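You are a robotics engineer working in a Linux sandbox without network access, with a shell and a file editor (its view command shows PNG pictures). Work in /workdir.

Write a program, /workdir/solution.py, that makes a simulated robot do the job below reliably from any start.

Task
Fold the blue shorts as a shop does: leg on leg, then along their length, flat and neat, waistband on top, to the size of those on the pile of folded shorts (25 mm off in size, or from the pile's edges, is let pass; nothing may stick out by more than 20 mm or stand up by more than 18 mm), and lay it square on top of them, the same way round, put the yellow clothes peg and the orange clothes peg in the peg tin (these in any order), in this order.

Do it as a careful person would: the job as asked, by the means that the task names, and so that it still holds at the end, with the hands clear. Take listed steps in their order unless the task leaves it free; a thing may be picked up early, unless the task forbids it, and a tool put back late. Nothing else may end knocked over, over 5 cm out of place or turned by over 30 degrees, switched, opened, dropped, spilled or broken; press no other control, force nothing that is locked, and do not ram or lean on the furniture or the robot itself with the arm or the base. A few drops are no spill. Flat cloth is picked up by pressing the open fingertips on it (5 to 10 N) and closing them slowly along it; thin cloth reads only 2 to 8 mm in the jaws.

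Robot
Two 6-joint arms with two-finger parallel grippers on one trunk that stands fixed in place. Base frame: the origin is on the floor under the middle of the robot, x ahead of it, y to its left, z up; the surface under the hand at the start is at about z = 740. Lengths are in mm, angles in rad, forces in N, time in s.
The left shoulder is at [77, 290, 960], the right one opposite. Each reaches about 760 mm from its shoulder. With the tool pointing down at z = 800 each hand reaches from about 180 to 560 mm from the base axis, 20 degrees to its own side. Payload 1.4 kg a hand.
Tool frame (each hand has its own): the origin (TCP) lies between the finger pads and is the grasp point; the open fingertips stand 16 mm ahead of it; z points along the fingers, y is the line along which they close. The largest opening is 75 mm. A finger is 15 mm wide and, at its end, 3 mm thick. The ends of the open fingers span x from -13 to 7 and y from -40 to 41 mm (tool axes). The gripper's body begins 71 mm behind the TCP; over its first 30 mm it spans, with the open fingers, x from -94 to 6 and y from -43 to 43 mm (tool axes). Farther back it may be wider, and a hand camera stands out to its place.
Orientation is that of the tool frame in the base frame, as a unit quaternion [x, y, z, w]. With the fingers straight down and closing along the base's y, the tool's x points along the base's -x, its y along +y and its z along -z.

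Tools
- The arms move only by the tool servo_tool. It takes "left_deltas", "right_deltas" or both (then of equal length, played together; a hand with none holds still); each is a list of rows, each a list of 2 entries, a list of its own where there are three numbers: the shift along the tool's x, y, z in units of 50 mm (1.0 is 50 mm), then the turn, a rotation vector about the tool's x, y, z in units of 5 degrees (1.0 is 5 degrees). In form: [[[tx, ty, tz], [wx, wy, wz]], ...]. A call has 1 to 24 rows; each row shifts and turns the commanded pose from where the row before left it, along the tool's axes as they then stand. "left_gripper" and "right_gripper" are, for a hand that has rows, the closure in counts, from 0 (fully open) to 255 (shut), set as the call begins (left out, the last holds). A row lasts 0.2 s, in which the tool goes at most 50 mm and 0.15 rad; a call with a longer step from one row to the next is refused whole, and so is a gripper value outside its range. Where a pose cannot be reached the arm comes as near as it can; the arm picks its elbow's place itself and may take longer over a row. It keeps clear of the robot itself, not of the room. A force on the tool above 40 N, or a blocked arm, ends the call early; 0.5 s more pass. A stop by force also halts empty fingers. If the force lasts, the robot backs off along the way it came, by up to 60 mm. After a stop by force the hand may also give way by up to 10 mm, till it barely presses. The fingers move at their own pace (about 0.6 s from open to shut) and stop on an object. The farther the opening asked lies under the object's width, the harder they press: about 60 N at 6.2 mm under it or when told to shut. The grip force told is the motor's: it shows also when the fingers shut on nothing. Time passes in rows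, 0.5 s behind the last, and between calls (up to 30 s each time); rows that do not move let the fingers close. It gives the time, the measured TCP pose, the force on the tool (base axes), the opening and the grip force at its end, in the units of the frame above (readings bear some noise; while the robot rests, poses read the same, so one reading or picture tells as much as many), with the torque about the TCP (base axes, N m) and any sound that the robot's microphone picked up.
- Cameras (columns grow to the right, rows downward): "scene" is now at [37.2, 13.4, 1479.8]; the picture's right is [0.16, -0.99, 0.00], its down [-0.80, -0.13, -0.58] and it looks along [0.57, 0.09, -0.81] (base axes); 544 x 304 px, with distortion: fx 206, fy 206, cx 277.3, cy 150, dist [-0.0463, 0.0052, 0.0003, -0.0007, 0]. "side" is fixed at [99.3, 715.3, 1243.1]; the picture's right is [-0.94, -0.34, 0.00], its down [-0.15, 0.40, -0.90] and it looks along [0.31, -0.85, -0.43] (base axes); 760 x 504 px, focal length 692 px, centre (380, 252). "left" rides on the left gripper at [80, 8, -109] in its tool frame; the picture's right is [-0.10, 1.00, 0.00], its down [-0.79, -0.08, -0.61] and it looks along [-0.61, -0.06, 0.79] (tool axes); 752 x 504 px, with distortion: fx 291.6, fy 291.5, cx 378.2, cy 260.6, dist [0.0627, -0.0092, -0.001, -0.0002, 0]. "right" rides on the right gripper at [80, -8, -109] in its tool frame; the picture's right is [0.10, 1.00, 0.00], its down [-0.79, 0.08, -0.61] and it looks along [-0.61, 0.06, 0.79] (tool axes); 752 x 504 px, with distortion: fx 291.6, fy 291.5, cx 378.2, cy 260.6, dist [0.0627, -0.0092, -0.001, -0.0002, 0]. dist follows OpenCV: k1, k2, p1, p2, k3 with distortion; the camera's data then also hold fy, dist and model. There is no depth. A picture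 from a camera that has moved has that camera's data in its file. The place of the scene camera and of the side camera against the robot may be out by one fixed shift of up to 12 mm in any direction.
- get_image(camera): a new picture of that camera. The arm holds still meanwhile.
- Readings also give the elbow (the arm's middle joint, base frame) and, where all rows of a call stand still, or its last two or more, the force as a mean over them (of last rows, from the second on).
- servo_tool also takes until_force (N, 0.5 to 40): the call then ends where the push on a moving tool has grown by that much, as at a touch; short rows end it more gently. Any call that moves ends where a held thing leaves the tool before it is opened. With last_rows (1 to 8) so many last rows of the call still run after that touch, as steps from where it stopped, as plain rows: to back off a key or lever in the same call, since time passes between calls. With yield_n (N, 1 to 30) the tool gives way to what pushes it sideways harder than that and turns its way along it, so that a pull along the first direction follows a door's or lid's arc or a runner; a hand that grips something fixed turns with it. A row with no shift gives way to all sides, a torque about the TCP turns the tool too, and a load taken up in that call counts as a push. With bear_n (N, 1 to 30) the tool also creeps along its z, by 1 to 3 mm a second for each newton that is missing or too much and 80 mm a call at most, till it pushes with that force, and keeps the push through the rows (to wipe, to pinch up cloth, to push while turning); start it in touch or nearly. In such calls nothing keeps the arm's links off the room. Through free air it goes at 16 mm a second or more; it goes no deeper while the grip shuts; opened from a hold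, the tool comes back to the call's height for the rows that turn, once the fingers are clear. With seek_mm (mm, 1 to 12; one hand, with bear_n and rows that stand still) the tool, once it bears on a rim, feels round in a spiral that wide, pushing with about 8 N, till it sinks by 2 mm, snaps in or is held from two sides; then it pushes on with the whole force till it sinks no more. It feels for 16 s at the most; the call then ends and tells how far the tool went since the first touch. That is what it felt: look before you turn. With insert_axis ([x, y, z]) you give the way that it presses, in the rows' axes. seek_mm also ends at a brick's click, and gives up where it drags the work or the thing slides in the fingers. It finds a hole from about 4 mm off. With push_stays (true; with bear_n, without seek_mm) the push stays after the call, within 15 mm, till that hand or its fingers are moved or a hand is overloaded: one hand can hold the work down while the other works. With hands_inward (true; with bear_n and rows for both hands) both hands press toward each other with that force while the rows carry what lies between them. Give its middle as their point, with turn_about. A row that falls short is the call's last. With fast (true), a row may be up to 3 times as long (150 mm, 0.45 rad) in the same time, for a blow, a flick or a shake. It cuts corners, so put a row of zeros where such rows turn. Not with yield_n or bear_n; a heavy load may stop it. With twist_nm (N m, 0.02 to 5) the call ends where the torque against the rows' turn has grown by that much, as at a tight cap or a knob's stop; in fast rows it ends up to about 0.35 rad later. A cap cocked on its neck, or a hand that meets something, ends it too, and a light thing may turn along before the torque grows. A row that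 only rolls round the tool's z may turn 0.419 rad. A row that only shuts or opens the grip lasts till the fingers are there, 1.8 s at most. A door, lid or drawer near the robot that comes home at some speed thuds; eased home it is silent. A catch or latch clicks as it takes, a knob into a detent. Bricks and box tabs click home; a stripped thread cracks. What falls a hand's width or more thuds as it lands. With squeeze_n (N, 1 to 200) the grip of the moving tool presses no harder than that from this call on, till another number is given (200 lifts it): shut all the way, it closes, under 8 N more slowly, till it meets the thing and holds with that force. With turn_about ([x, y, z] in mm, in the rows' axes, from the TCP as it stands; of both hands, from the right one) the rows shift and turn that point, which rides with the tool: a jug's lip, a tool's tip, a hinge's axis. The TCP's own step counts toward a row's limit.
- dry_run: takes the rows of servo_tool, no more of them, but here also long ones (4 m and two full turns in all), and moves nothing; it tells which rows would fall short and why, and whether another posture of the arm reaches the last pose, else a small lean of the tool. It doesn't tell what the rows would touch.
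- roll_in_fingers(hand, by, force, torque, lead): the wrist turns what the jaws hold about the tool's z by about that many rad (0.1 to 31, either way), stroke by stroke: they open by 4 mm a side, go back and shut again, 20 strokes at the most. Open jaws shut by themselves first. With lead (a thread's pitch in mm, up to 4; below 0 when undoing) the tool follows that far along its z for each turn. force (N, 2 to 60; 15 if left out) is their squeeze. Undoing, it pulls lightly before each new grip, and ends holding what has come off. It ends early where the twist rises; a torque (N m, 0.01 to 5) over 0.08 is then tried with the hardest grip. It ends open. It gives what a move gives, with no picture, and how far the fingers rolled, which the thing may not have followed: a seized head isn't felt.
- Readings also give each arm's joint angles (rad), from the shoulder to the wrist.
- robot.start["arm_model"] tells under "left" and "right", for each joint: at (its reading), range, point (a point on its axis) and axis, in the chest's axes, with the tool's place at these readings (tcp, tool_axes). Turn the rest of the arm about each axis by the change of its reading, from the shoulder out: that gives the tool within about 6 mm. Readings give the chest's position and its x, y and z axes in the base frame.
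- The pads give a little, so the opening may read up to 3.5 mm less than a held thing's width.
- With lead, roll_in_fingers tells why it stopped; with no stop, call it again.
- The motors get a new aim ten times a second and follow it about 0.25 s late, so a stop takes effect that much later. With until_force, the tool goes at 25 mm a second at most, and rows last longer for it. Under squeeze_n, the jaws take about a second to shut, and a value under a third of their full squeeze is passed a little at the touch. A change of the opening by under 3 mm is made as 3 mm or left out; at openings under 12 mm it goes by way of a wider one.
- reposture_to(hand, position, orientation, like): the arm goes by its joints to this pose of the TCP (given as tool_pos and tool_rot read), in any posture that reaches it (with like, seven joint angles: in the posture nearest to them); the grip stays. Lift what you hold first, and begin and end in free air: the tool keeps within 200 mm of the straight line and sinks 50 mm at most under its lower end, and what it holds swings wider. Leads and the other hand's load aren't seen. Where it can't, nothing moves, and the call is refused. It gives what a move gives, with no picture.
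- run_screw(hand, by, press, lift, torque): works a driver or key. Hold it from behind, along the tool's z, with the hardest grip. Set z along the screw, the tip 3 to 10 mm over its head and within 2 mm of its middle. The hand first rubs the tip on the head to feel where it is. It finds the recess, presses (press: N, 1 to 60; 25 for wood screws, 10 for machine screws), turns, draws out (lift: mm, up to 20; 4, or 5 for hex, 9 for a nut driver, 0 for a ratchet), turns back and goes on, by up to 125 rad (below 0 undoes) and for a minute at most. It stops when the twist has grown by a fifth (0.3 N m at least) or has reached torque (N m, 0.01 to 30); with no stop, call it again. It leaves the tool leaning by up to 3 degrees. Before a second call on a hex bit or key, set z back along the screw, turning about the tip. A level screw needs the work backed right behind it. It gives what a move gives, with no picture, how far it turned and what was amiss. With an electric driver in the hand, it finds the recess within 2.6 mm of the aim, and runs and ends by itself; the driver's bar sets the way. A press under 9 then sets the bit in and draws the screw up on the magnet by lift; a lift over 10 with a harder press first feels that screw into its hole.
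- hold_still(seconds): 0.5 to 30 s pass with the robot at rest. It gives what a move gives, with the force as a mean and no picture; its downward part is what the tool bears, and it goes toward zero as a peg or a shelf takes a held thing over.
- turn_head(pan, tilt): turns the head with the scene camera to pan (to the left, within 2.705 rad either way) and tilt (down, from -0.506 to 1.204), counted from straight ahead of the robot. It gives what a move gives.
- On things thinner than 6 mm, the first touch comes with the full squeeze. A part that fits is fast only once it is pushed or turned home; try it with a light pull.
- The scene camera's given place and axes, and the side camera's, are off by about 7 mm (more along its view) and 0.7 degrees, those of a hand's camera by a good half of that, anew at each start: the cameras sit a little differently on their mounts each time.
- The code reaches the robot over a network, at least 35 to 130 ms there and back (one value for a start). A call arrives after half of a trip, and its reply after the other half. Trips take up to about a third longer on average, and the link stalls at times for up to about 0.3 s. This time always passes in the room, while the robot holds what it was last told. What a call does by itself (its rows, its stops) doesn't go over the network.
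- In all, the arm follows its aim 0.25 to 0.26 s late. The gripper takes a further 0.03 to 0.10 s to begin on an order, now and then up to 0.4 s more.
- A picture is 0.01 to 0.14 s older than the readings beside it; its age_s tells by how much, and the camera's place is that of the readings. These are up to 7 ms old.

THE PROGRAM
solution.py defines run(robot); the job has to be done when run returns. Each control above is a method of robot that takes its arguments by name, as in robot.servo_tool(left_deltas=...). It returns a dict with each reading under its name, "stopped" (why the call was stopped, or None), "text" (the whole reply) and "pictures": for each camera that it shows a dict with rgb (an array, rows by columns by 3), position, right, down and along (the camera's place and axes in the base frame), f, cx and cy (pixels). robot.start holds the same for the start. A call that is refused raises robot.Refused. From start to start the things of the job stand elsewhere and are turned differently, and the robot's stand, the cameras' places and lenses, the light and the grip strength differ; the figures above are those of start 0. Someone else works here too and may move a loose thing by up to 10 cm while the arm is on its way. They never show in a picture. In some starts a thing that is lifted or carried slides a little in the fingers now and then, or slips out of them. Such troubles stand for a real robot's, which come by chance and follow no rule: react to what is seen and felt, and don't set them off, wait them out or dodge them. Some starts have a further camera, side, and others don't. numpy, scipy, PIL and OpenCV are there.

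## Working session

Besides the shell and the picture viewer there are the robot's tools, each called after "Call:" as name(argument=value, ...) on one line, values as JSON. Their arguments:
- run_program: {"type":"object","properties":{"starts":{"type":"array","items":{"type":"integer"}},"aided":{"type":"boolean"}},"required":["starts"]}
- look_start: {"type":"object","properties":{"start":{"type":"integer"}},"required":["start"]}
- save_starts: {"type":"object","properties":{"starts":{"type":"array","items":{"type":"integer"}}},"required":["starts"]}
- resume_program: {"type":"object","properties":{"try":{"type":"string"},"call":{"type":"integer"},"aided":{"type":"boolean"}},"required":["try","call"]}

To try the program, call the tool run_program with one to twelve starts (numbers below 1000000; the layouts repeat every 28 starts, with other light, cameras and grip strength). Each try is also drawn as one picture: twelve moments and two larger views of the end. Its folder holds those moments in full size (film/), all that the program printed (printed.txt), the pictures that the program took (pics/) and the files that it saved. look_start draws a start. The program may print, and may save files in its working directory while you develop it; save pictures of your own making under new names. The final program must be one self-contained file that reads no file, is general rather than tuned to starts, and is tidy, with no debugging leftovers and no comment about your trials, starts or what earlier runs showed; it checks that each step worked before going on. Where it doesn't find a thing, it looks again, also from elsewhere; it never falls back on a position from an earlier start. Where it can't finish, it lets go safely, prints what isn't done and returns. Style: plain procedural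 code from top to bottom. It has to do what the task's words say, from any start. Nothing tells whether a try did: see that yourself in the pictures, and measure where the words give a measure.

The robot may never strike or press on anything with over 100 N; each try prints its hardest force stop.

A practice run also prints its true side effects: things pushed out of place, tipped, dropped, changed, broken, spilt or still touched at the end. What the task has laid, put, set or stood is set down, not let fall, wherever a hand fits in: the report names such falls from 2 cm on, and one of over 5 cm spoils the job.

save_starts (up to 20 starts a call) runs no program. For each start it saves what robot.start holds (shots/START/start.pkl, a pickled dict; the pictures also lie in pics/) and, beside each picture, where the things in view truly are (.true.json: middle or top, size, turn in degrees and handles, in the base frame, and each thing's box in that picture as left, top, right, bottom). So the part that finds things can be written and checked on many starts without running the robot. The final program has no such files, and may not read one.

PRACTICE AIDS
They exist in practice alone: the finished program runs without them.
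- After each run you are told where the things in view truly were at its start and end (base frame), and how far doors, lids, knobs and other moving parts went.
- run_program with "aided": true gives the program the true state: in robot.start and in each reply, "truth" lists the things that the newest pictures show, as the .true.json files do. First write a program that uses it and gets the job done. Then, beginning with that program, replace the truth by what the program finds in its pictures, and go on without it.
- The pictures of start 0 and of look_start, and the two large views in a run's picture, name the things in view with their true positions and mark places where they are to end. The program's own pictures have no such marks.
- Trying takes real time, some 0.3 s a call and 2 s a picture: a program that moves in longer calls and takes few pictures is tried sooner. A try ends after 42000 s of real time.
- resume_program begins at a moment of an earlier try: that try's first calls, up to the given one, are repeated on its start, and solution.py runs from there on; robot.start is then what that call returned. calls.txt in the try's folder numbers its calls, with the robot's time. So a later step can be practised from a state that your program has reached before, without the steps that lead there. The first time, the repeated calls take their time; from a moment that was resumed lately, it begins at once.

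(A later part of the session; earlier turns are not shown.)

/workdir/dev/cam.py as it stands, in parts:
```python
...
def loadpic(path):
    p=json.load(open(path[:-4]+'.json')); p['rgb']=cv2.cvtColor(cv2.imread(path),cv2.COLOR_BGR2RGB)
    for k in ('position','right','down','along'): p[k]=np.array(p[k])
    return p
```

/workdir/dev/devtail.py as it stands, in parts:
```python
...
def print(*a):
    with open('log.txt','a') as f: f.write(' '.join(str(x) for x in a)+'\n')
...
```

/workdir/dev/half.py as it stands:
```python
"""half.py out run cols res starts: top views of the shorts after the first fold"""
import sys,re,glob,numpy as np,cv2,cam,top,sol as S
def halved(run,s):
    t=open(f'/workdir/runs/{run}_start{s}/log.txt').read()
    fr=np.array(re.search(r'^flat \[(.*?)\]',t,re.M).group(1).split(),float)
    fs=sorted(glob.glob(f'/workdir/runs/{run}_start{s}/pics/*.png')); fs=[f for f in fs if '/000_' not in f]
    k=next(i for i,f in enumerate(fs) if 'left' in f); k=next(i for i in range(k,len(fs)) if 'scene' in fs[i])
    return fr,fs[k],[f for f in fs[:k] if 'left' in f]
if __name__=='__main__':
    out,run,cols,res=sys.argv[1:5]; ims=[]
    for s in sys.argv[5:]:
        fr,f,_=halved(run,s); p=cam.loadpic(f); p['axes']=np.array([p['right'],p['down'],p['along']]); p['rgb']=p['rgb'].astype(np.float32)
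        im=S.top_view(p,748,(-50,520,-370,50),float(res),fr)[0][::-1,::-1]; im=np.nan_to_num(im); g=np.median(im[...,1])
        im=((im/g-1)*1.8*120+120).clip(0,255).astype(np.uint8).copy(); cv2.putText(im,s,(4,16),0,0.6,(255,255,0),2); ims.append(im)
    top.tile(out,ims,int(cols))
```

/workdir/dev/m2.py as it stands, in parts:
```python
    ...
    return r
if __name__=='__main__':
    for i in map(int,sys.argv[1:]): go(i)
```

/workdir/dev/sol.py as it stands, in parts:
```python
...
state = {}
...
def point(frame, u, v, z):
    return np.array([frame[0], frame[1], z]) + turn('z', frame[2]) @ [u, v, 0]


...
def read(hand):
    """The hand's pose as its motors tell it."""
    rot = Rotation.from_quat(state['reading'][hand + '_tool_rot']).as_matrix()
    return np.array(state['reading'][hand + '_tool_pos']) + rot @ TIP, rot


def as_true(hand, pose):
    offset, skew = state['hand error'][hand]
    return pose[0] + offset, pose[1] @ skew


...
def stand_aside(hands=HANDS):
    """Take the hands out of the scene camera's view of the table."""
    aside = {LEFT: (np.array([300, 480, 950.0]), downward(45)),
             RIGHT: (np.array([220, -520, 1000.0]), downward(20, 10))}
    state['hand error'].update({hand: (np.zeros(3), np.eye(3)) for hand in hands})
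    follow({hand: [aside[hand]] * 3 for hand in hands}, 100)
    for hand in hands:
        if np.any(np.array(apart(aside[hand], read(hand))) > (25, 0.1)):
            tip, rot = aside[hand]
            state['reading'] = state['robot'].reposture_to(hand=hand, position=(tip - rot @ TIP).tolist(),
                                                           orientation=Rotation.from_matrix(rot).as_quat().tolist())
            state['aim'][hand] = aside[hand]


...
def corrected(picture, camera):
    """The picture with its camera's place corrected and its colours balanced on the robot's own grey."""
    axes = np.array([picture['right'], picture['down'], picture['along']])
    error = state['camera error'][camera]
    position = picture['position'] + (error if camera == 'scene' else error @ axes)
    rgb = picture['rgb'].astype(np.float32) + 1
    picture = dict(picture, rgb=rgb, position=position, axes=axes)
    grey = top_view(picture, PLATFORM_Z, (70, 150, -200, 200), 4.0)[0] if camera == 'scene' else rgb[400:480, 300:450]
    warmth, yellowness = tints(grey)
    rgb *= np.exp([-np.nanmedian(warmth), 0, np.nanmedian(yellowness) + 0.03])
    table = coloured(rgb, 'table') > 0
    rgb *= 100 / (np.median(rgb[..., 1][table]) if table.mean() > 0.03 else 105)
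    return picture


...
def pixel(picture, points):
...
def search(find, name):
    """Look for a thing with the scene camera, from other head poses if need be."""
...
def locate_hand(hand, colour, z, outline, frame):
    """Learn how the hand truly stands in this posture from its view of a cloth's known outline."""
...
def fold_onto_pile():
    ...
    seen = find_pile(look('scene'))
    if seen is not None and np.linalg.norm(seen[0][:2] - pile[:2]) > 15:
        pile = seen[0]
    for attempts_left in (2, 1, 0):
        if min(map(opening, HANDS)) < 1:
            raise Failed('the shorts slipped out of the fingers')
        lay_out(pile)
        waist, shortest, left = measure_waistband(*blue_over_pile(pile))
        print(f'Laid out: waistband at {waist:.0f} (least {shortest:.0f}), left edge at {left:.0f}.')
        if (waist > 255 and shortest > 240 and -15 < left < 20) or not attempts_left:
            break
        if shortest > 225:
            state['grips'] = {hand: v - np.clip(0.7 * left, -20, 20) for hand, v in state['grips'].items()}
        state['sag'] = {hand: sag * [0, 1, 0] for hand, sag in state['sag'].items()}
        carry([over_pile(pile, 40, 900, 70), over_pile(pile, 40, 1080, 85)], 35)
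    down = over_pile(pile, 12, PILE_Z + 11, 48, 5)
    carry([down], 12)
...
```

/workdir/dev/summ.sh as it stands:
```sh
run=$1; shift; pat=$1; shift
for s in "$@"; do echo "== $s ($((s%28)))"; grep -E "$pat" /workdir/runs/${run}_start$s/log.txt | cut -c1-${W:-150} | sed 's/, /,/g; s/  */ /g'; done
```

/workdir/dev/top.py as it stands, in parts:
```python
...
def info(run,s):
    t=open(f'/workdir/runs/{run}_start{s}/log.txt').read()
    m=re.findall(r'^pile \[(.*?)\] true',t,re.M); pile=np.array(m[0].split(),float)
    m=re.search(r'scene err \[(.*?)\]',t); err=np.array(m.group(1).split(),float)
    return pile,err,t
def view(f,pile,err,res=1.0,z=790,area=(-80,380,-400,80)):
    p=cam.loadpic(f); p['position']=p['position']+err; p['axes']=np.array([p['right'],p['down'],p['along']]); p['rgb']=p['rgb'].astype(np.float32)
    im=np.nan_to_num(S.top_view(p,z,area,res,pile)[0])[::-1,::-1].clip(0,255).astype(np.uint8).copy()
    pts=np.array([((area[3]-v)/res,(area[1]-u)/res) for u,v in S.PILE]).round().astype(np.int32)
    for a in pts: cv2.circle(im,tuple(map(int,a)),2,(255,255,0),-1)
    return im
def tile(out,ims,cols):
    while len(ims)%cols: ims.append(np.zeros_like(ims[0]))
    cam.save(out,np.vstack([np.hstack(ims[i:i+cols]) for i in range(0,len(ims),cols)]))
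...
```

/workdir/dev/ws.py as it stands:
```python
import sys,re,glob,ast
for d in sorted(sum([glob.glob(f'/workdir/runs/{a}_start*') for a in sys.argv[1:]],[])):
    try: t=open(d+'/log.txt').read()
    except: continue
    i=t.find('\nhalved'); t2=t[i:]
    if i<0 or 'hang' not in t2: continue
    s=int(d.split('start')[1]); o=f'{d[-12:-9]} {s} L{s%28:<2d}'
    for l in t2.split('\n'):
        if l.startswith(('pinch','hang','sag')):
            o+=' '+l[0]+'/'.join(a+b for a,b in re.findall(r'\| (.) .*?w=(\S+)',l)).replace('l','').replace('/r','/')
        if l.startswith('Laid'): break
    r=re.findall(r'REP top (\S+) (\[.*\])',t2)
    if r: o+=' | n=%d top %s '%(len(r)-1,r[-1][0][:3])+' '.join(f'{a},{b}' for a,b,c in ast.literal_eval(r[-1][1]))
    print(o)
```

View /workdir/view/a.png

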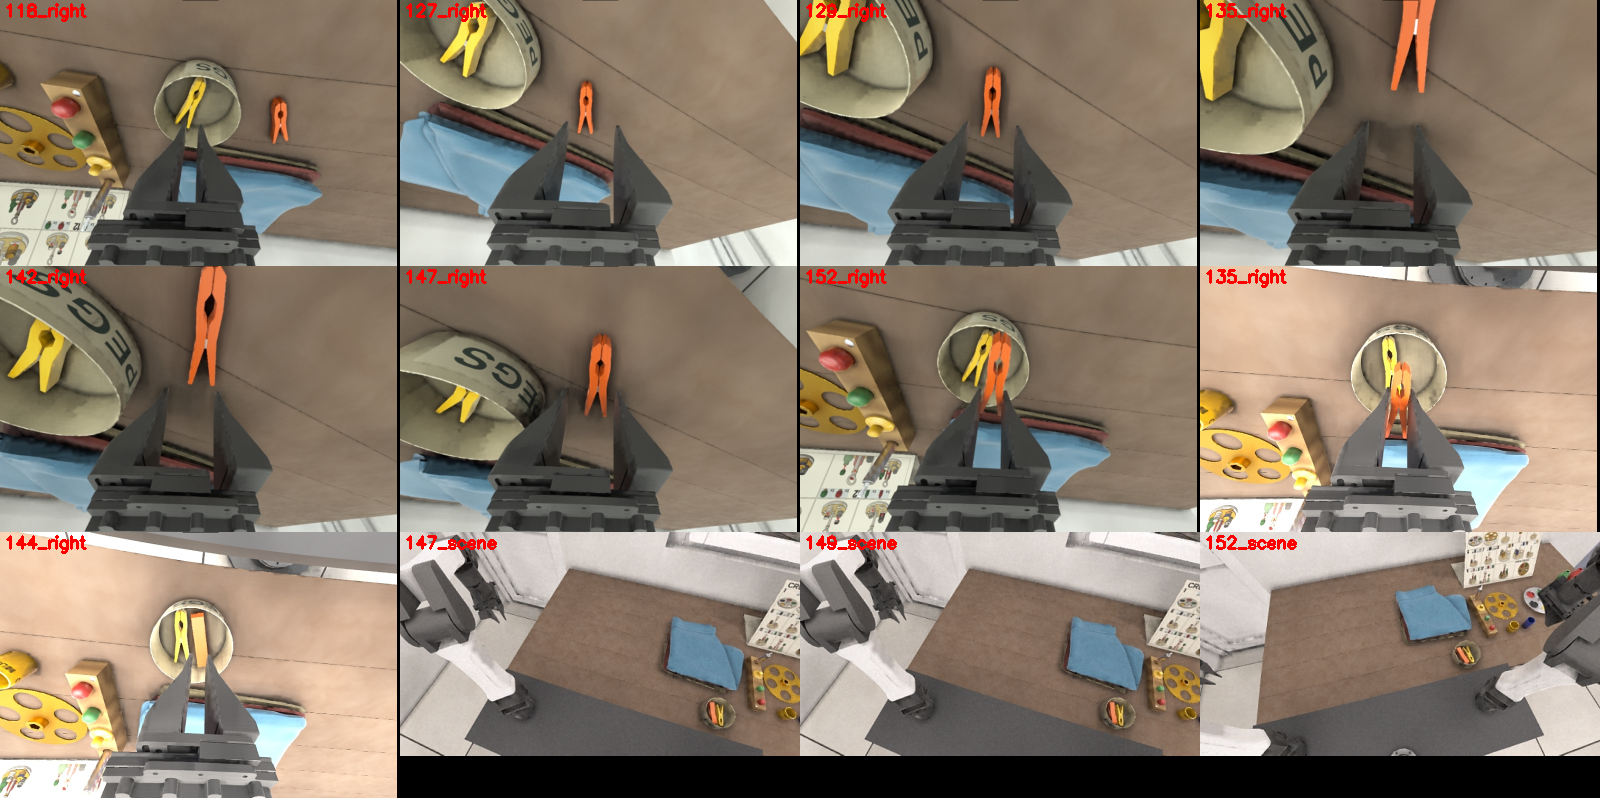

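```bash
cd /workdir/dev; cat > meas.py <<'P'
"""meas.py out run cols res starts: scene top views while holding (last lay-out)"""
import sys,glob,re,numpy as np,cv2,cam,top,sol as S
def measure_pics(run,s):
    t=open(f'/workdir/runs/{run}_start{s}/log.txt').read(); n=t.count('Laid out')
    fs=sorted(f for f in glob.glob(f'/workdir/runs/{run}_start{s}/pics/*.png') if '/000_' not in f)
    k=max(i for i,f in enumerate(fs) if 'left' in f); k=next(i for i in range(k,len(fs)) if 'scene' in fs[i])
    return fs[k+1:k+1+n],fs[k+1+n]
if __name__=='__main__':
    out,run,cols,res=sys.argv[1:5]; ims=[]
    for s in sys.argv[5:]:
        pile,err,t=top.info(run,s); f=measure_pics(run,s)[0][-1]
        im=top.view(f,pile,err,float(res),z=795); cv2.putText(im,s+' '+f.split('/')[-1][:3],(4,16),0,0.6,(255,255,0),2); ims.append(im)
    top.tile(out,ims,int(cols))
P
python meas.py a 027 4 1.3 514 513 530 520 508 515 516 525 509 511 519 523; python lat.py 027 | cut -c1-140; W=120 bash summ.sh 027 'locate.*red|release' 513 530 520 525 519
```

```text
027  508 L4  pile err    0   -5 -0.1 grip  -24 hands   11  -25   12 -255 | nearL    5  -16 nearR   -5 -285 neck  265   -4 cen  119 -144 hem 
027  509 L5  pile err    3    1 -0.5 grip  -21 hands    9  -22   10 -251 | nearL    2  -14 nearR   -7 -283 neck  276  -28 cen  117 -144 hem 
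027  511 L7  pile err    0    1  0.6 grip  -21 hands    9    5   11 -223 | nearL   29   14 nearR  -10 -257 neck  292  -16 cen  130 -127 hem 
027  513 L9  pile err    6   -4  0.3 grip  -22 hands    8  -26   12 -255 | nearL  -19  -23 nearR   -3 -283 neck  233   17 cen  107 -140 hem 
027  514 L10 pile err    6    1  0.3 grip  -24 hands    9  -27    8 -252 | nearL    7  -13 nearR    7 -294 neck  290  -16 cen  129 -142 hem 
027  515 L11 pile err   -2   -6 -0.5 grip  -24 hands   13  -42   12 -270 | nearL    6  -28 nearR   -1 -311 neck  248    0 cen  121 -155 hem 
027  516 L12 pile err   -2   -5 -0.7 grip  -21 hands   11  -22   10 -253 | nearL    3  -17 nearR   12 -303 neck  266   -8 cen  124 -144 hem 
027  519 L15 pile err    0    7 -0.8 grip  -22 hands    9  -23   13 -250 | nearL   -5  -12 nearR   10 -290 neck  259   11 cen  117 -134 hem 
027  520 L16 pile err    0    2  0.1 grip  -21 hands   10  -22   10 -252 | nearL   20  -15 nearR   15 -288 neck  270   -6 cen  131 -144 hem 
027  523 L19 pile err    6   -1  0.9 grip  -21 hands   11  -11   14 -241 | nearL    0   -9 nearR   -8 -275 neck  276  -17 cen  118 -138 hem 
027  525 L21 pile err   10   -2  1.3 grip  -24 hands   10   -6   13 -234 | nearL    4    5 nearR  -18 -261 neck  284  -26 cen  118 -131 hem 
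027  530 L26 pile err   -2   -4 -0.3 grip  -22 hands    9  -23    7 -254 | nearL   19  -14 nearR  -23 -273 neck  283   -7 cen  126 -142 hem 
== 513 (9)
 locate left red True [-2. 10. 37.] [-1.4 -4.2 -7.5]
 locate right red True [-3. 2. 6.] [ 3.6 -0.4 4.4]
release t=90 | l [ 486 -125 803] d=[13 -5 22] Fz=2 w=21.5 | r [ 499 -354 794] d=[ 7 -2 8] Fz=4 w=22.6
== 530 (26)
 locate left red True [-4. 28. 0.] [1.2 1.2 2.1]
 locate right red True [-8. 2. -4.] [3.4 0.3 2.6]
release t=121 | l [ 484 -189 803] d=[21 -3 22] Fz=-1 w=22.1 | r [ 477 -420 788] d=[ 2 -3 0] Fz=-1 w=21.6
== 520 (16)
 locate left red True [ -7. 24. -14.] [-0.1 -1.3 1.9]
 locate right red True [ -4. 11. -30.] [-2.4 2.2 -1. ]
release t=91 | l [ 548 -118 793] d=[ 8 -4 0] Fz=-2 w=22.3 | r [ 536 -348 787] d=[ 2 -2 -5] Fz=-2 w=21.8
== 525 (21)
 locate left red True [ 6. 13. 12.] [-1. 1.4 -1.2]
 locate right red True [ 16. 12. -13.] [-0.2 1.3 -1.2]
release t=127 | l [ 488 -122 800] d=[ 5 -3 15] Fz=1 w=21.8 | r [ 504 -350 795] d=[ 7 0 10] Fz=-0 w=21.6
== 519 (15)
 locate left red True [-2. 15. 7.] [-0.5 -0.5 1.6]
 locate right red True [ -7. 16. -17.] [-0.1 1.6 1.5]
release t=87 | l [ 380 -131 799] d=[ 5 -8 17] Fz=3 w=22.0 | r [ 380 -358 789] d=[ 3 -3 5] Fz=3 w=22.0
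```

View /workdir/view/a.png

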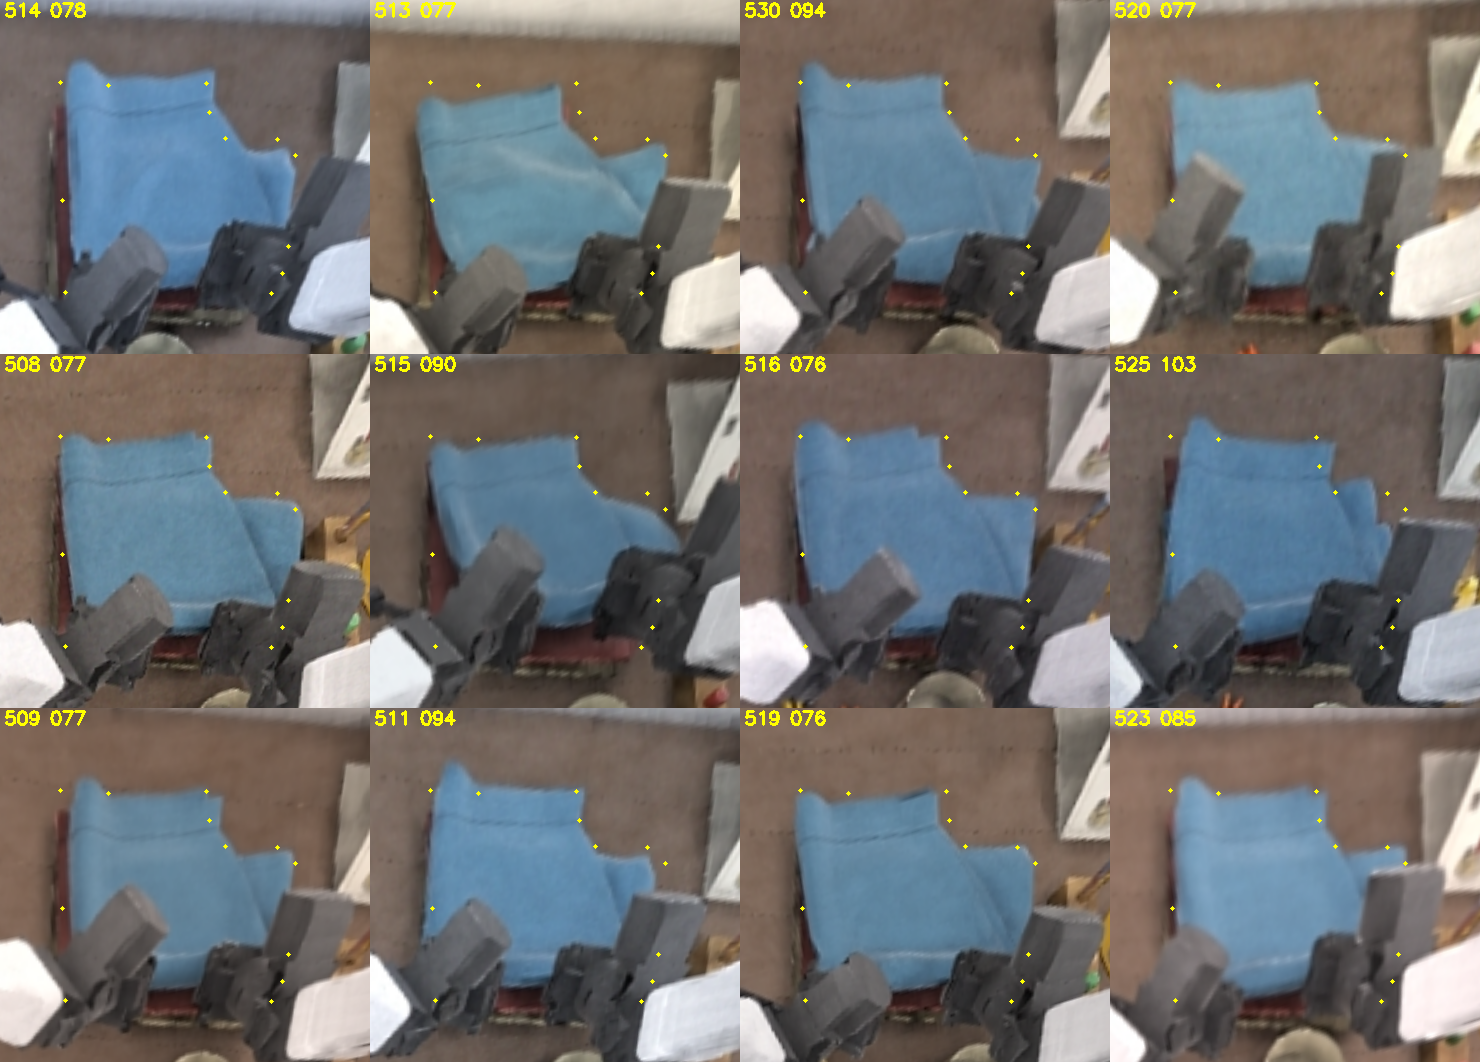

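```bash
cd /workdir/dev; cat > loc.py <<'P'
"""loc.py out hand run:start... : the hand camera's picture at the pile, with the fitted outline"""
import sys,glob,re,numpy as np,cv2,cam,top,sol as S
from scipy.spatial.transform import Rotation
MOUNT={'left':[80,8,-109],'right':[80,-8,-109]}
def toolrot(p,hand):
    s=1 if hand=='left' else -1
    A=np.array([[-0.0998*s,0.995,0],[-0.79,-0.0793*s,-0.608],[-0.605,-0.0607*s,0.794]]); U,_,V=np.linalg.svd(A); A=U@V
    return np.array([p['right'],p['down'],p['along']]).T@A
def load(run,s,hand):
    pile,err,t=top.info(run,s)
    fs=sorted(f for f in glob.glob(f'/workdir/runs/{run}_start{s}/pics/*.png') if '/000_' not in f)
    k=next(i for i,f in enumerate(fs) if 'right' in f); f=fs[k] if hand=='right' else fs[k-1]
    p=cam.loadpic(f); rot=toolrot(p,hand); tip=np.array(p['position'])-rot@MOUNT[hand]+rot@S.TIP
    m=re.search(r'mount \[(.*?)\]',t); S.state['camera error']={'left':np.array(m.group(1).split(),float),'right':np.zeros(3)}
    S.state['hand error']={hand:(np.zeros(3),np.eye(3))}
    pic=S.corrected(p,hand); S.look=lambda c:pic; S.read=lambda h:(tip,rot)
    true=np.array(re.search(r'^pile .*true \[(.*?)\]',t,re.M).group(1).split(),float)
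    return pic,tip,rot,pile,true,t
def draw(pic,tip,rot,pile,hand,im,col):
    off,skew=S.state['hand error'][hand]; K=rot@skew@rot.T
    q=dict(pic,position=tip+off+K@(pic['position']-tip),axes=pic['axes']@K.T)
    o=np.array(S.PILE,float); e=np.vstack([np.linspace(a,b,12) for a,b in zip(o,np.roll(o,-1,0))])
    for a in S.pixel(q,np.array([S.point(pile,u,v,S.PILE_EDGE_Z) for u,v in e])): cv2.circle(im,tuple(map(int,a)),2,col,-1)
if __name__=='__main__':
    np.set_printoptions(precision=1,suppress=True); ims=[]; hand=sys.argv[2]
    for a in sys.argv[3:]:
        run,s=a.split(':'); pic,tip,rot,pile,true,t=load(run,s,hand); im=pic['rgb'].clip(0,255).astype(np.uint8).copy()
        draw(pic,tip,rot,pile,hand,im,(0,255,255))
        ok=S.locate_hand(hand,'red',S.PILE_EDGE_Z,S.PILE,pile); off,skew=S.state['hand error'][hand]
        print(a,ok,off,Rotation.from_matrix(skew).as_rotvec(degrees=True),re.search(f'locate {hand} red.*',t).group(0))
        draw(pic,tip,rot,pile,hand,im,(255,255,0)); cv2.putText(im,a,(4,26),0,0.9,(255,255,0),2); ims.append(im)
    top.tile(sys.argv[1],ims,2)
P
python loc.py a left 027:513 025:457 027:530 027:519
```

```text
027:513 True [-3.9  5.8 33.7] [-2.  -3.7 -6.4] locate left red True [-2. 10. 37.] [-1.4 -4.2 -7.5]
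025:457 True [-7.1  0.6 32.3] [-2.  -3.4 -5.4] locate left red True [-7.  0. 31.] [-2.2 -3.6 -5.5]
027:530 True [-3.7 28.3  0.8] [1.2 1.2 2. ] locate left red True [-4. 28.  0.] [1.2 1.2 2.1]
027:519 True [-1.6 15.3  7. ] [-0.4 -0.5  1.6] locate left red True [-2. 15.  7.] [-0.5 -0.5  1.6]
```

View /workdir/view/a.png

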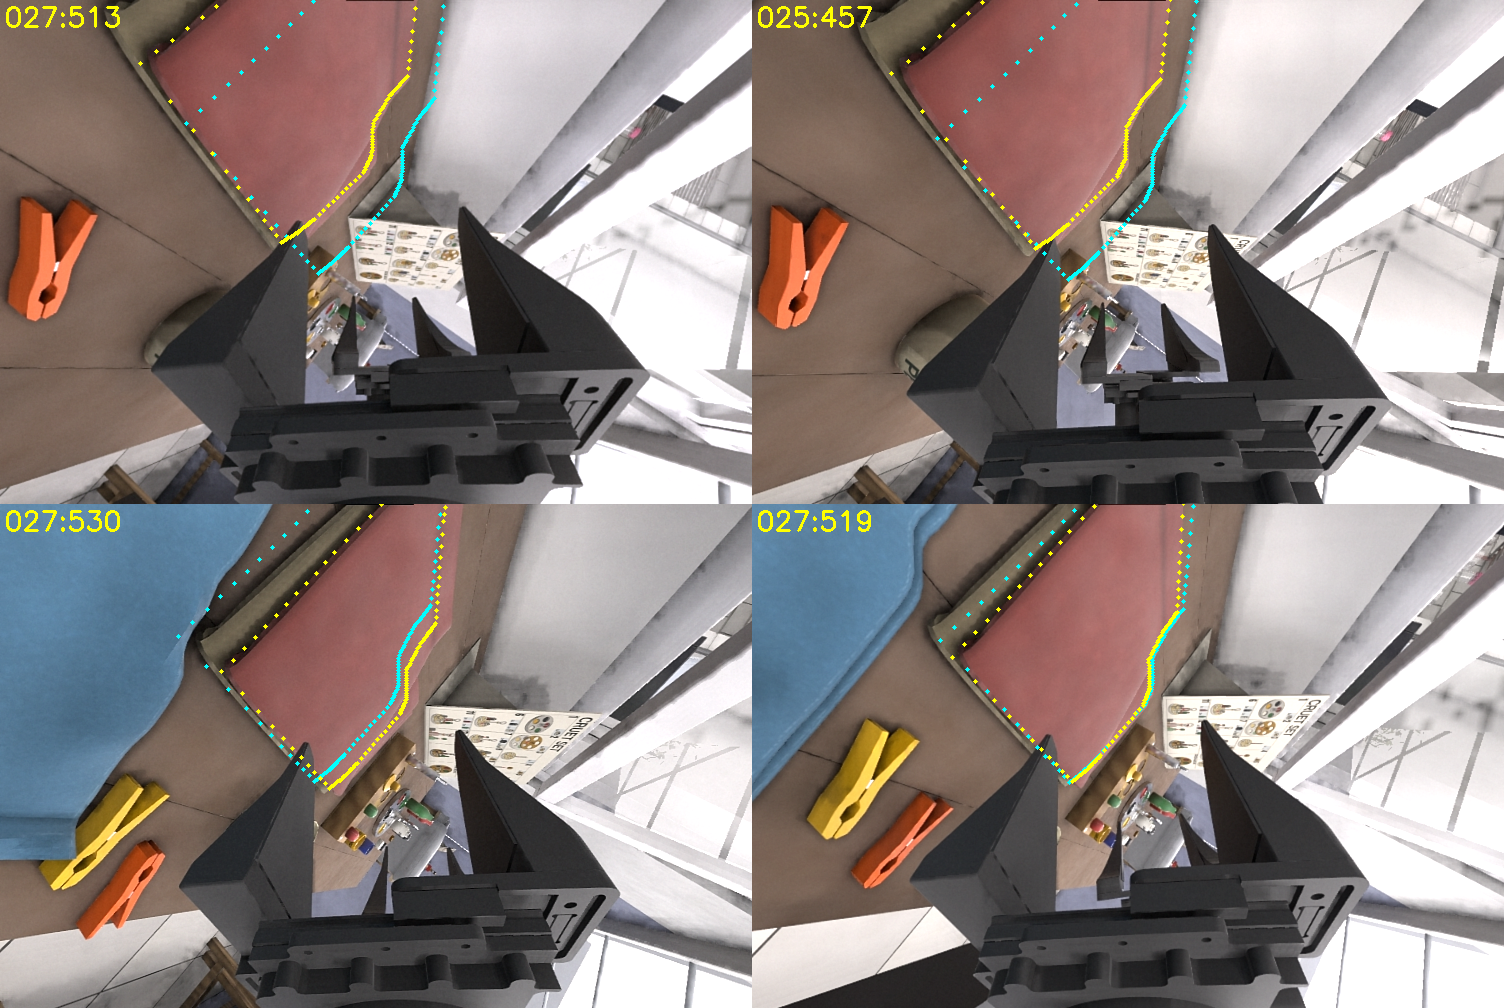

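```bash
cd /workdir/dev; sed -n '/^halved/,/^Laid/p' ../runs/027_start530/log.txt | cut -c1-190; for s in 511 525 515; do sed -n '/locate right blue/,/^hang/p' ../runs/027_start$s/log.txt | cut -c1-190; done; python ws.py 027;  python half.py a 027 6 2.2 514 513 530 520 508 515 516 525 509 511 519 523
```

```text
halved [300.9 117.1   4.9] scene err [ 7.9 -7.4 -0.7]
    true top 766.0 [[337, -194, 742], [349, -194, 763], [791, -22, 755], [795, -32, 748], [776, 159, 752]]
  locate left red True [-4. 28.  0.] [1.2 1.2 2.1]
  locate right red True [-8.  2. -4.] [3.4 0.3 2.6]
  locate left blue True [-9.  3. -5.] [ 0.7  1.7 -1.1]
  locate right blue True [ 7. 10. -2.] [-1.2  2.7 -0.3]
press t=67 | l [506 101 748] d=[ 6 -5 24] Fz=6 w=74.9 | r [ 528 -118  746] d=[ 4  2 22] Fz=6 w=74.9
pinch t=74 | l [511  96 749] d=[11 -9 25] Fz=7 w=6.7 | r [ 528 -115  745] d=[ 4  5 21] Fz=6 w=3.4
pinch t=84 | r [ 532 -112  744] d=[ 8  8 26] Fz=7 w=3.4
press t=88 | r [ 529 -119  748] d=[12  3 28] Fz=11 w=74.6
pinch t=94 | r [ 526 -115  744] d=[ 9  7 24] Fz=8 w=3.6
press t=98 | r [ 526 -120  744] d=[ 6  0 24] Fz=7 w=74.9
pinch t=104 | r [ 522 -114  745] d=[ 3  6 25] Fz=8 w=8.4
hang t=108 | l [ 501   17 1086] d=[-7 -5 -9] Fz=-4 w=6.2 | r [ 506 -238 1066] d=[ -2   5 -22] Fz=-5 w=7.4
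  grips [ -22.2 -254.2]
pile [ 474.9 -165.2   -1.2] true [ 477.8 -160.6   -1. ]
sag t=110 | l [ 567 -186 1107] d=[ -1   3 -26] Fz=-4 w=6.0 | r [ 561 -414 1123] d=[ -2   7 -10] Fz=2 w=7.7
   dry every row is in reach
sag t=116 | l [ 505 -186  815] d=[  8   6 -13] Fz=-2 w=5.0 | r [ 494 -419  802] d=[  3   5 -10] Fz=-4 w=4.8
    REP top 829.0 [[179, -324, 779], [132, -328, 769], [294, -191, 781], [310, -182, 756], [294, -3, 794]]
        box [[26, -281, 804], [179, -324, 779], [296, -3, 784], [30, -15, 806], [140, -138, 783]] 0.31 {}
Laid out: waistband at 280 (least 278), left edge at -2.
  locate right blue True [-1.  8. -1.] [ 2.4 -0.4 -0.1]
press t=65 | l [464 169 747] d=[ 7 -9 23] Fz=10 w=74.8 | r [471 -54 745] d=[ 6  2 21] Fz=8 w=75.0
pinch t=71 | l [468 166 748] d=[ 11 -11  24] Fz=8 w=7.2 | r [474 -50 745] d=[ 9  6 21] Fz=8 w=7.6
hang t=74 | l [ 444   82 1074] d=[ -7  -5 -26] Fz=-3 w=6.8 | r [ 465 -154 1090] d=[ -1  13 -12] Fz=1 w=7.2
  locate right blue True [-1. 11. -8.] [-0.4  3.7 -2.4]
press t=65 | l [513 162 752] d=[ 6  1 28] Fz=11 w=74.9 | r [532 -60 743] d=[ 4  3 19] Fz=4 w=74.9
pinch t=71 | l [524 156 753] d=[17 -6 29] Fz=8 w=8.2 | r [532 -58 742] d=[ 3  4 18] Fz=5 w=4.3
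pinch t=79 | r [533 -56 742] d=[ 5  7 24] Fz=6 w=3.1
press t=83 | r [538 -59 744] d=[ 7  0 24] Fz=9 w=74.9
pinch t=89 | r [538 -55 742] d=[ 7  4 22] Fz=5 w=4.8
press t=93 | r [531 -62 742] d=[ 3  4 22] Fz=6 w=74.9
pinch t=99 | r [534 -57 741] d=[ 5  8 21] Fz=7 w=6.5
hang t=103 | l [ 497   56 1070] d=[ -9  -3 -31] Fz=-3 w=7.7 | r [ 542 -167 1066] d=[ -6   9 -19] Fz=2 w=6.0
  locate right blue True [ 1. -3.  6.] [-1.   1.2 -4. ]
press t=66 | l [506  92 745] d=[10 -3 21] Fz=4 w=74.9 | r [ 524 -129  754] d=[ 7  0 30] Fz=9 w=75.0
pinch t=72 | l [511  87 747] d=[14 -8 23] Fz=5 w=4.5 | r [ 524 -122  753] d=[ 7  6 29] Fz=9 w=6.7
Move cut short: out of reach
   !! ["left hand out of reach, approached as far as the arm can: row 1 (row 1: the arm can't take that pose from this posture; short by 0.0 mm and 0.07 rad)"] [[0.0, 0.0], [30.56, 0.04]]
pinch t=81 | l [513  82 746] d=[ 1 -4  3] Fz=6 w=6.2
hang t=85 | l [ 493   13 1042] d=[-20   0 -45] Fz=-3 w=5.9 | r [ 503 -231 1063] d=[ -2  11 -19] Fz=-0 w=6.4
027 508 L4  p9.2/6.8 h8.4/6.5 s8.1/6.2 s7.6/6.2 | n=1 top 799 186,-318 147,-296 270,-195 283,-179 265,-4
027 509 L5  p7.4/7.6 h7.0/7.0 s6.7/6.8 s6.3/6.7 | n=1 top 800 194,-310 192,-306 261,-215 276,-201 276,-28
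027 511 L7  p7.2/7.6 h6.8/7.2 s6.8/7.0 s6.8/6.8 | n=3 top 800 182,-299 144,-279 272,-201 282,-192 292,-16
027 513 L9  p7.8/6.1 h7.0/5.8 s6.7/5.8 s6.7/5.5 | n=1 top 805 192,-309 169,-304 256,-165 271,-170 233,17
027 514 L10 p6.5/6.6 h6.0/6.3 s5.6/6.1 s5.3/5.8 | n=1 top 801 186,-311 156,-305 287,-204 291,-195 290,-16
027 515 L11 p4.5/6.7 p6.2 h5.9/6.4 s5.7/6.4 s5.6/6.2 | n=2 top 798 180,-340 128,-309 273,-185 284,-172 248,0
027 516 L12 p7.3/6.6 h7.0/6.1 s6.6/6.0 s6.3/4.2 | n=1 top 805 189,-322 180,-326 276,-195 294,-170 266,-8
027 519 L15 p8.4/6.8 h7.6/6.5 s7.2/6.1 s6.8/4.9 | n=1 top 802 206,-309 182,-306 265,-177 280,-177 259,11
027 520 L16 p8.8/6.5 h8.3/6.1 s7.4/6.1 s7.0/4.9 | n=1 top 805 204,-336 186,-322 278,-185 284,-199 270,-6
027 523 L19 p7.7/7.7 h7.3/7.3 s7.0/7.3 s6.6/7.0 | n=2 top 800 193,-309 188,-303 261,-202 279,-188 276,-17
027 525 L21 p8.2/4.3 pr3.1 pr4.8 pr6.5 h7.7/6.0 s7.2/4.8 s7.2/4.8 | n=2 top 805 220,-274 166,-297 257,-212 267,-208 284,-26
027 530 L26 p6.7/3.4 pr3.4 pr3.6 pr8.4 h6.2/7.4 s6.0/7.7 s5.0/4.8 | n=1 top 801 160,-329 118,-329 279,-199 300,-189 283,-7
```

View /workdir/view/a.png

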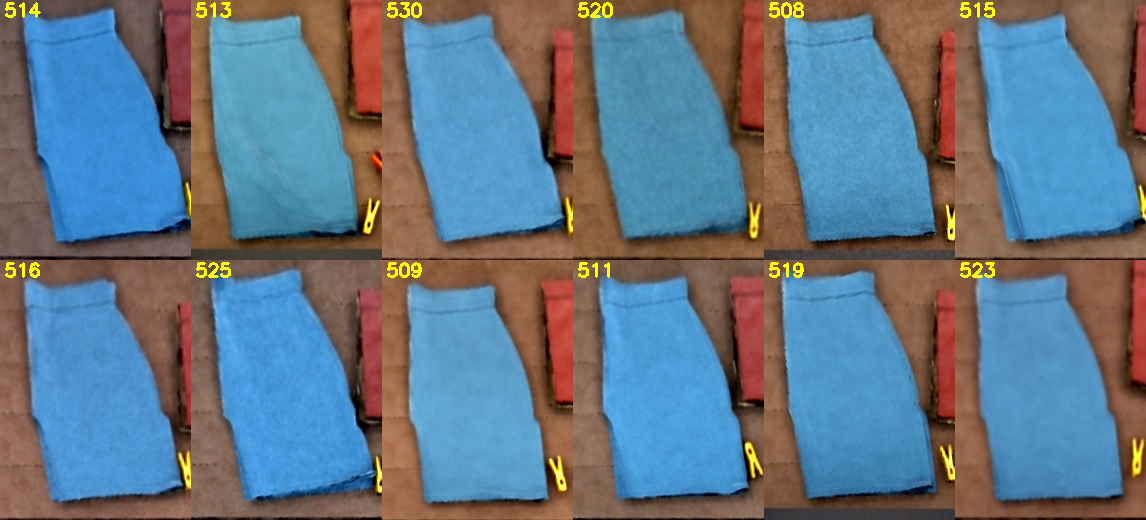

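```bash
cd /workdir/dev; ls -d ../runs/*_start* | sed 's/.*runs.//; s/_.*//' | uniq -c | tail -14 | tr '\n' ' '; echo; python ws.py 019 020 021 022 025 027 | cut -d'|' -f1 | grep -E "p[0-9.]+/[0-9.]+ p|p[0-9.]+/[0-9.]+ h[0-9.]+/[0-4]\." | cut -c1-120; python - <<'P'
import glob,re,numpy as np
rows=[]
for d in sorted(glob.glob('/workdir/runs/02[1257]_start*')):
    try: t=open(d+'/log.txt').read()
    except: continue
    m=re.search(r'^press t=\d+ \| l \[(.*?)\] d=\[(.*?)\] Fz=(\S+) w=\S+ \| r \[(.*?)\] d=\[(.*?)\] Fz=(\S+) w=\S+\n(?:.*\n)*?pinch t=\d+ \| l \[(.*?)\] d=\[(.*?)\] Fz=(\S+) w=(\S+) \| r \[(.*?)\] d=\[(.*?)\] Fz=(\S+) w=(\S+)',t,re.M)
    e=re.findall(r'locate right blue True \[(.*?)\] \[(.*?)\]',t)
    if not m or not e: continue
    g=[np.array(x.split(),float) for x in m.groups()]
    r=g[3]; reach=np.hypot(r[0]-60,r[1]+300)
    rows.append((reach,d[-12:],int(d.split('start')[1])%28,r,g[4],g[5][0],g[13][0],g[9][0],g[2][0],np.array(e[-1][1].split(),float)))
for x in sorted(rows,key=lambda x:x[0]): print('%.0f %s L%d r'%x[:3],x[3].astype(int),x[4].astype(int),'Fz %.0f w %.1f | left w %.1f Fz %.0f'%x[5:9],x[9])
P
```

```text
      1 014      12 015      12 016      12 017       1 018      12 019      12 020       6 021      12 022       1 023       1 024      12 025       1 026      12 027 
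022 436 L16 p6.8/0.0 pr7.4 h6.3/6.7 s6.1/3.8 s4.9/3.6 
025 458 L10 p7.5/7.2 pr9.9 h6.9/9.3 s6.6/9.0 s6.3/9.0 
025 474 L26 p8.7/3.7 pr6.8 h7.1/6.2 s6.8/4.7 s6.5/4.3 
025 486 L10 p7.7/2.5 pr6.2 h7.2/4.9 s6.6/4.8 s4.5/4.5 
027 515 L11 p4.5/6.7 p6.2 h5.9/6.4 s5.7/6.4 s5.6/6.2 
027 525 L21 p8.2/4.3 pr3.1 pr4.8 pr6.5 h7.7/6.0 s7.2/4.8 s7.2/4.8 
027 530 L26 p6.7/3.4 pr3.4 pr3.6 pr8.4 h6.2/7.4 s6.0/7.7 s5.0/4.8 
414 022_start424 L4 r [393 -54 743] [ 4  2 19] Fz 9 w 7.6 | left w 8.6 Fz 16 [ 2.   0.9 -1. ]
431 025_start452 L4 r [415 -55 747] [ 7  1 23] Fz 10 w 6.7 | left w 7.4 Fz 15 [ 2.1  1.2 -1. ]
432 027_start508 L4 r [415 -54 744] [ 4  2 20] Fz 9 w 6.8 | left w 9.2 Fz 14 [ 1.1  1.2 -0.8]
443 027_start519 L15 r [422 -44 747] [ 6  2 23] Fz 10 w 6.8 | left w 8.4 Fz 10 [-0.1  4.4  0.2]
445 027_start513 L9 r [425 -46 750] [ 6  7 26] Fz 10 w 6.1 | left w 7.8 Fz 14 [1.4 1.1 2.8]
447 025_start457 L9 r [429 -47 754] [14  1 30] Fz 14 w 6.8 | left w 9.2 Fz 13 [2.  0.6 3. ]
456 022_start438 L18 r [449 -62 746] [ 9 -3 22] Fz 9 w 8.0 | left w 7.1 Fz 9 [ 0.2  3.  -2.3]
457 022_start423 L3 r [451 -64 743] [ 9 -1 19] Fz 7 w 8.0 | left w 7.2 Fz 7 [-2.7  1.7 -1.7]
463 025_start471 L23 r [414  -2 750] [10 -3 26] Fz 11 w 7.6 | left w 9.0 Fz 11 [1.5 1.9 0.5]
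478 022_start430 L10 r [ 500 -114  744] [-5 -2 20] Fz 6 w 6.5 | left w 7.8 Fz 11 [ 6.   0.4 -0.7]
479 027_start511 L7 r [471 -54 745] [ 6  2 21] Fz 8 w 7.6 | left w 7.2 Fz 10 [ 2.4 -0.4 -0.1]
486 022_start433 L13 r [445  -3 752] [12 -1 28] Fz 9 w 6.2 | left w 6.6 Fz 9 [-0.8  2.2 -1. ]
490 022_start431 L11 r [ 513 -113  744] [ 7  0 20] Fz 7 w 7.3 | left w 7.3 Fz 9 [ 0.2 -1.  -3. ]
492 025_start458 L10 r [ 517 -119  793] [ 4  4 69] Fz 21 w 7.2 | left w 7.5 Fz 7 [ 3.2  1.3 -1.7]
492 025_start474 L26 r [ 518 -119  750] [ -2 -10  26] Fz 9 w 3.7 | left w 8.7 Fz 6 [0.3 2.5 0.4]
495 027_start515 L11 r [ 524 -129  754] [ 7  0 30] Fz 9 w 6.7 | left w 4.5 Fz 4 [-1.   1.2 -4. ]
497 025_start468 L20 r [456   1 748] [10 -2 24] Fz 8 w 6.2 | left w 8.0 Fz 7 [-1.3  3.4  3.2]
500 027_start514 L10 r [ 527 -122  752] [ 7  1 28] Fz 7 w 6.6 | left w 6.5 Fz 8 [ 3.2  3.  -1.2]
501 022_start436 L16 r [500 -60 742] [ 4  6 18] Fz 4 w 0.0 | left w 6.8 Fz 4 [-3.   2.9 -1.3]
501 022_start426 L6 r [503 -65 746] [ 9 -2 22] Fz 7 w 7.8 | left w 10.8 Fz 6 [-0.5  0.8 -2.6]
502 025_start459 L11 r [ 530 -124  748] [ 6 -5 24] Fz 9 w 8.2 | left w 6.5 Fz 8 [-0.5 -0.2 -2.7]
502 027_start530 L26 r [ 528 -118  746] [ 4  2 22] Fz 6 w 3.4 | left w 6.7 Fz 6 [-1.2  2.7 -0.3]
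505 027_start509 L5 r [463   5 744] [ 6  1 20] Fz 7 w 7.6 | left w 7.4 Fz 8 [-1.3  2.6  1.2]
508 027_start523 L19 r [468   3 745] [ 6  5 21] Fz 6 w 7.7 | left w 7.7 Fz 12 [-2.6  2.6  3.6]
517 027_start516 L12 r [520 -65 750] [ 8  4 26] Fz 7 w 6.6 | left w 7.3 Fz 6 [-1.6  2.4  4.2]
519 025_start464 L16 r [521 -61 745] [ 6  2 21] Fz 5 w 8.6 | left w 6.9 Fz 8 [-2.9  6.  -0.5]
519 025_start486 L10 r [ 543 -109  817] [33 13 93] Fz 27 w 2.5 | left w 7.7 Fz 8 [ 8.4  0.2 -2. ]
522 022_start422 L2 r [449  48 748] [  5 -11  24] Fz 5 w 7.2 | left w 6.7 Fz 11 [3.7 2.5 2.1]
524 022_start445 L25 r [452  47 744] [ 8 -3 20] Fz 5 w 7.3 | left w 6.8 Fz 10 [2.3 4.2 0.9]
526 022_start434 L14 r [449  54 749] [ 2 -7 25] Fz 8 w 8.0 | left w 5.7 Fz 8 [2.9 4.4 4.1]
528 027_start520 L16 r [527 -54 746] [ 8 -1 22] Fz 6 w 6.5 | left w 8.8 Fz 6 [-3.2  5.2 -0.8]
530 027_start525 L21 r [532 -60 743] [ 4  3 19] Fz 4 w 4.3 | left w 8.2 Fz 11 [-0.4  3.7 -2.4]
530 022_start421 L1 r [458  50 745] [10 -2 21] Fz 6 w 8.5 | left w 6.5 Fz 12 [-1.4  1.4  1.3]
542 025_start450 L2 r [470  55 753] [ 7  1 29] Fz 6 w 6.5 | left w 8.5 Fz 8 [0.7 2.3 0.9]
545 025_start462 L14 r [471  58 753] [ 7 -2 29] Fz 9 w 7.3 | left w 6.9 Fz 10 [0.7 3.4 3.8]
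628 025_start456 L8 r [581  51 764] [12  9 38] Fz 8 w 8.1 | left w 6.7 Fz 11 [ 1.   3.  -1.8]
```

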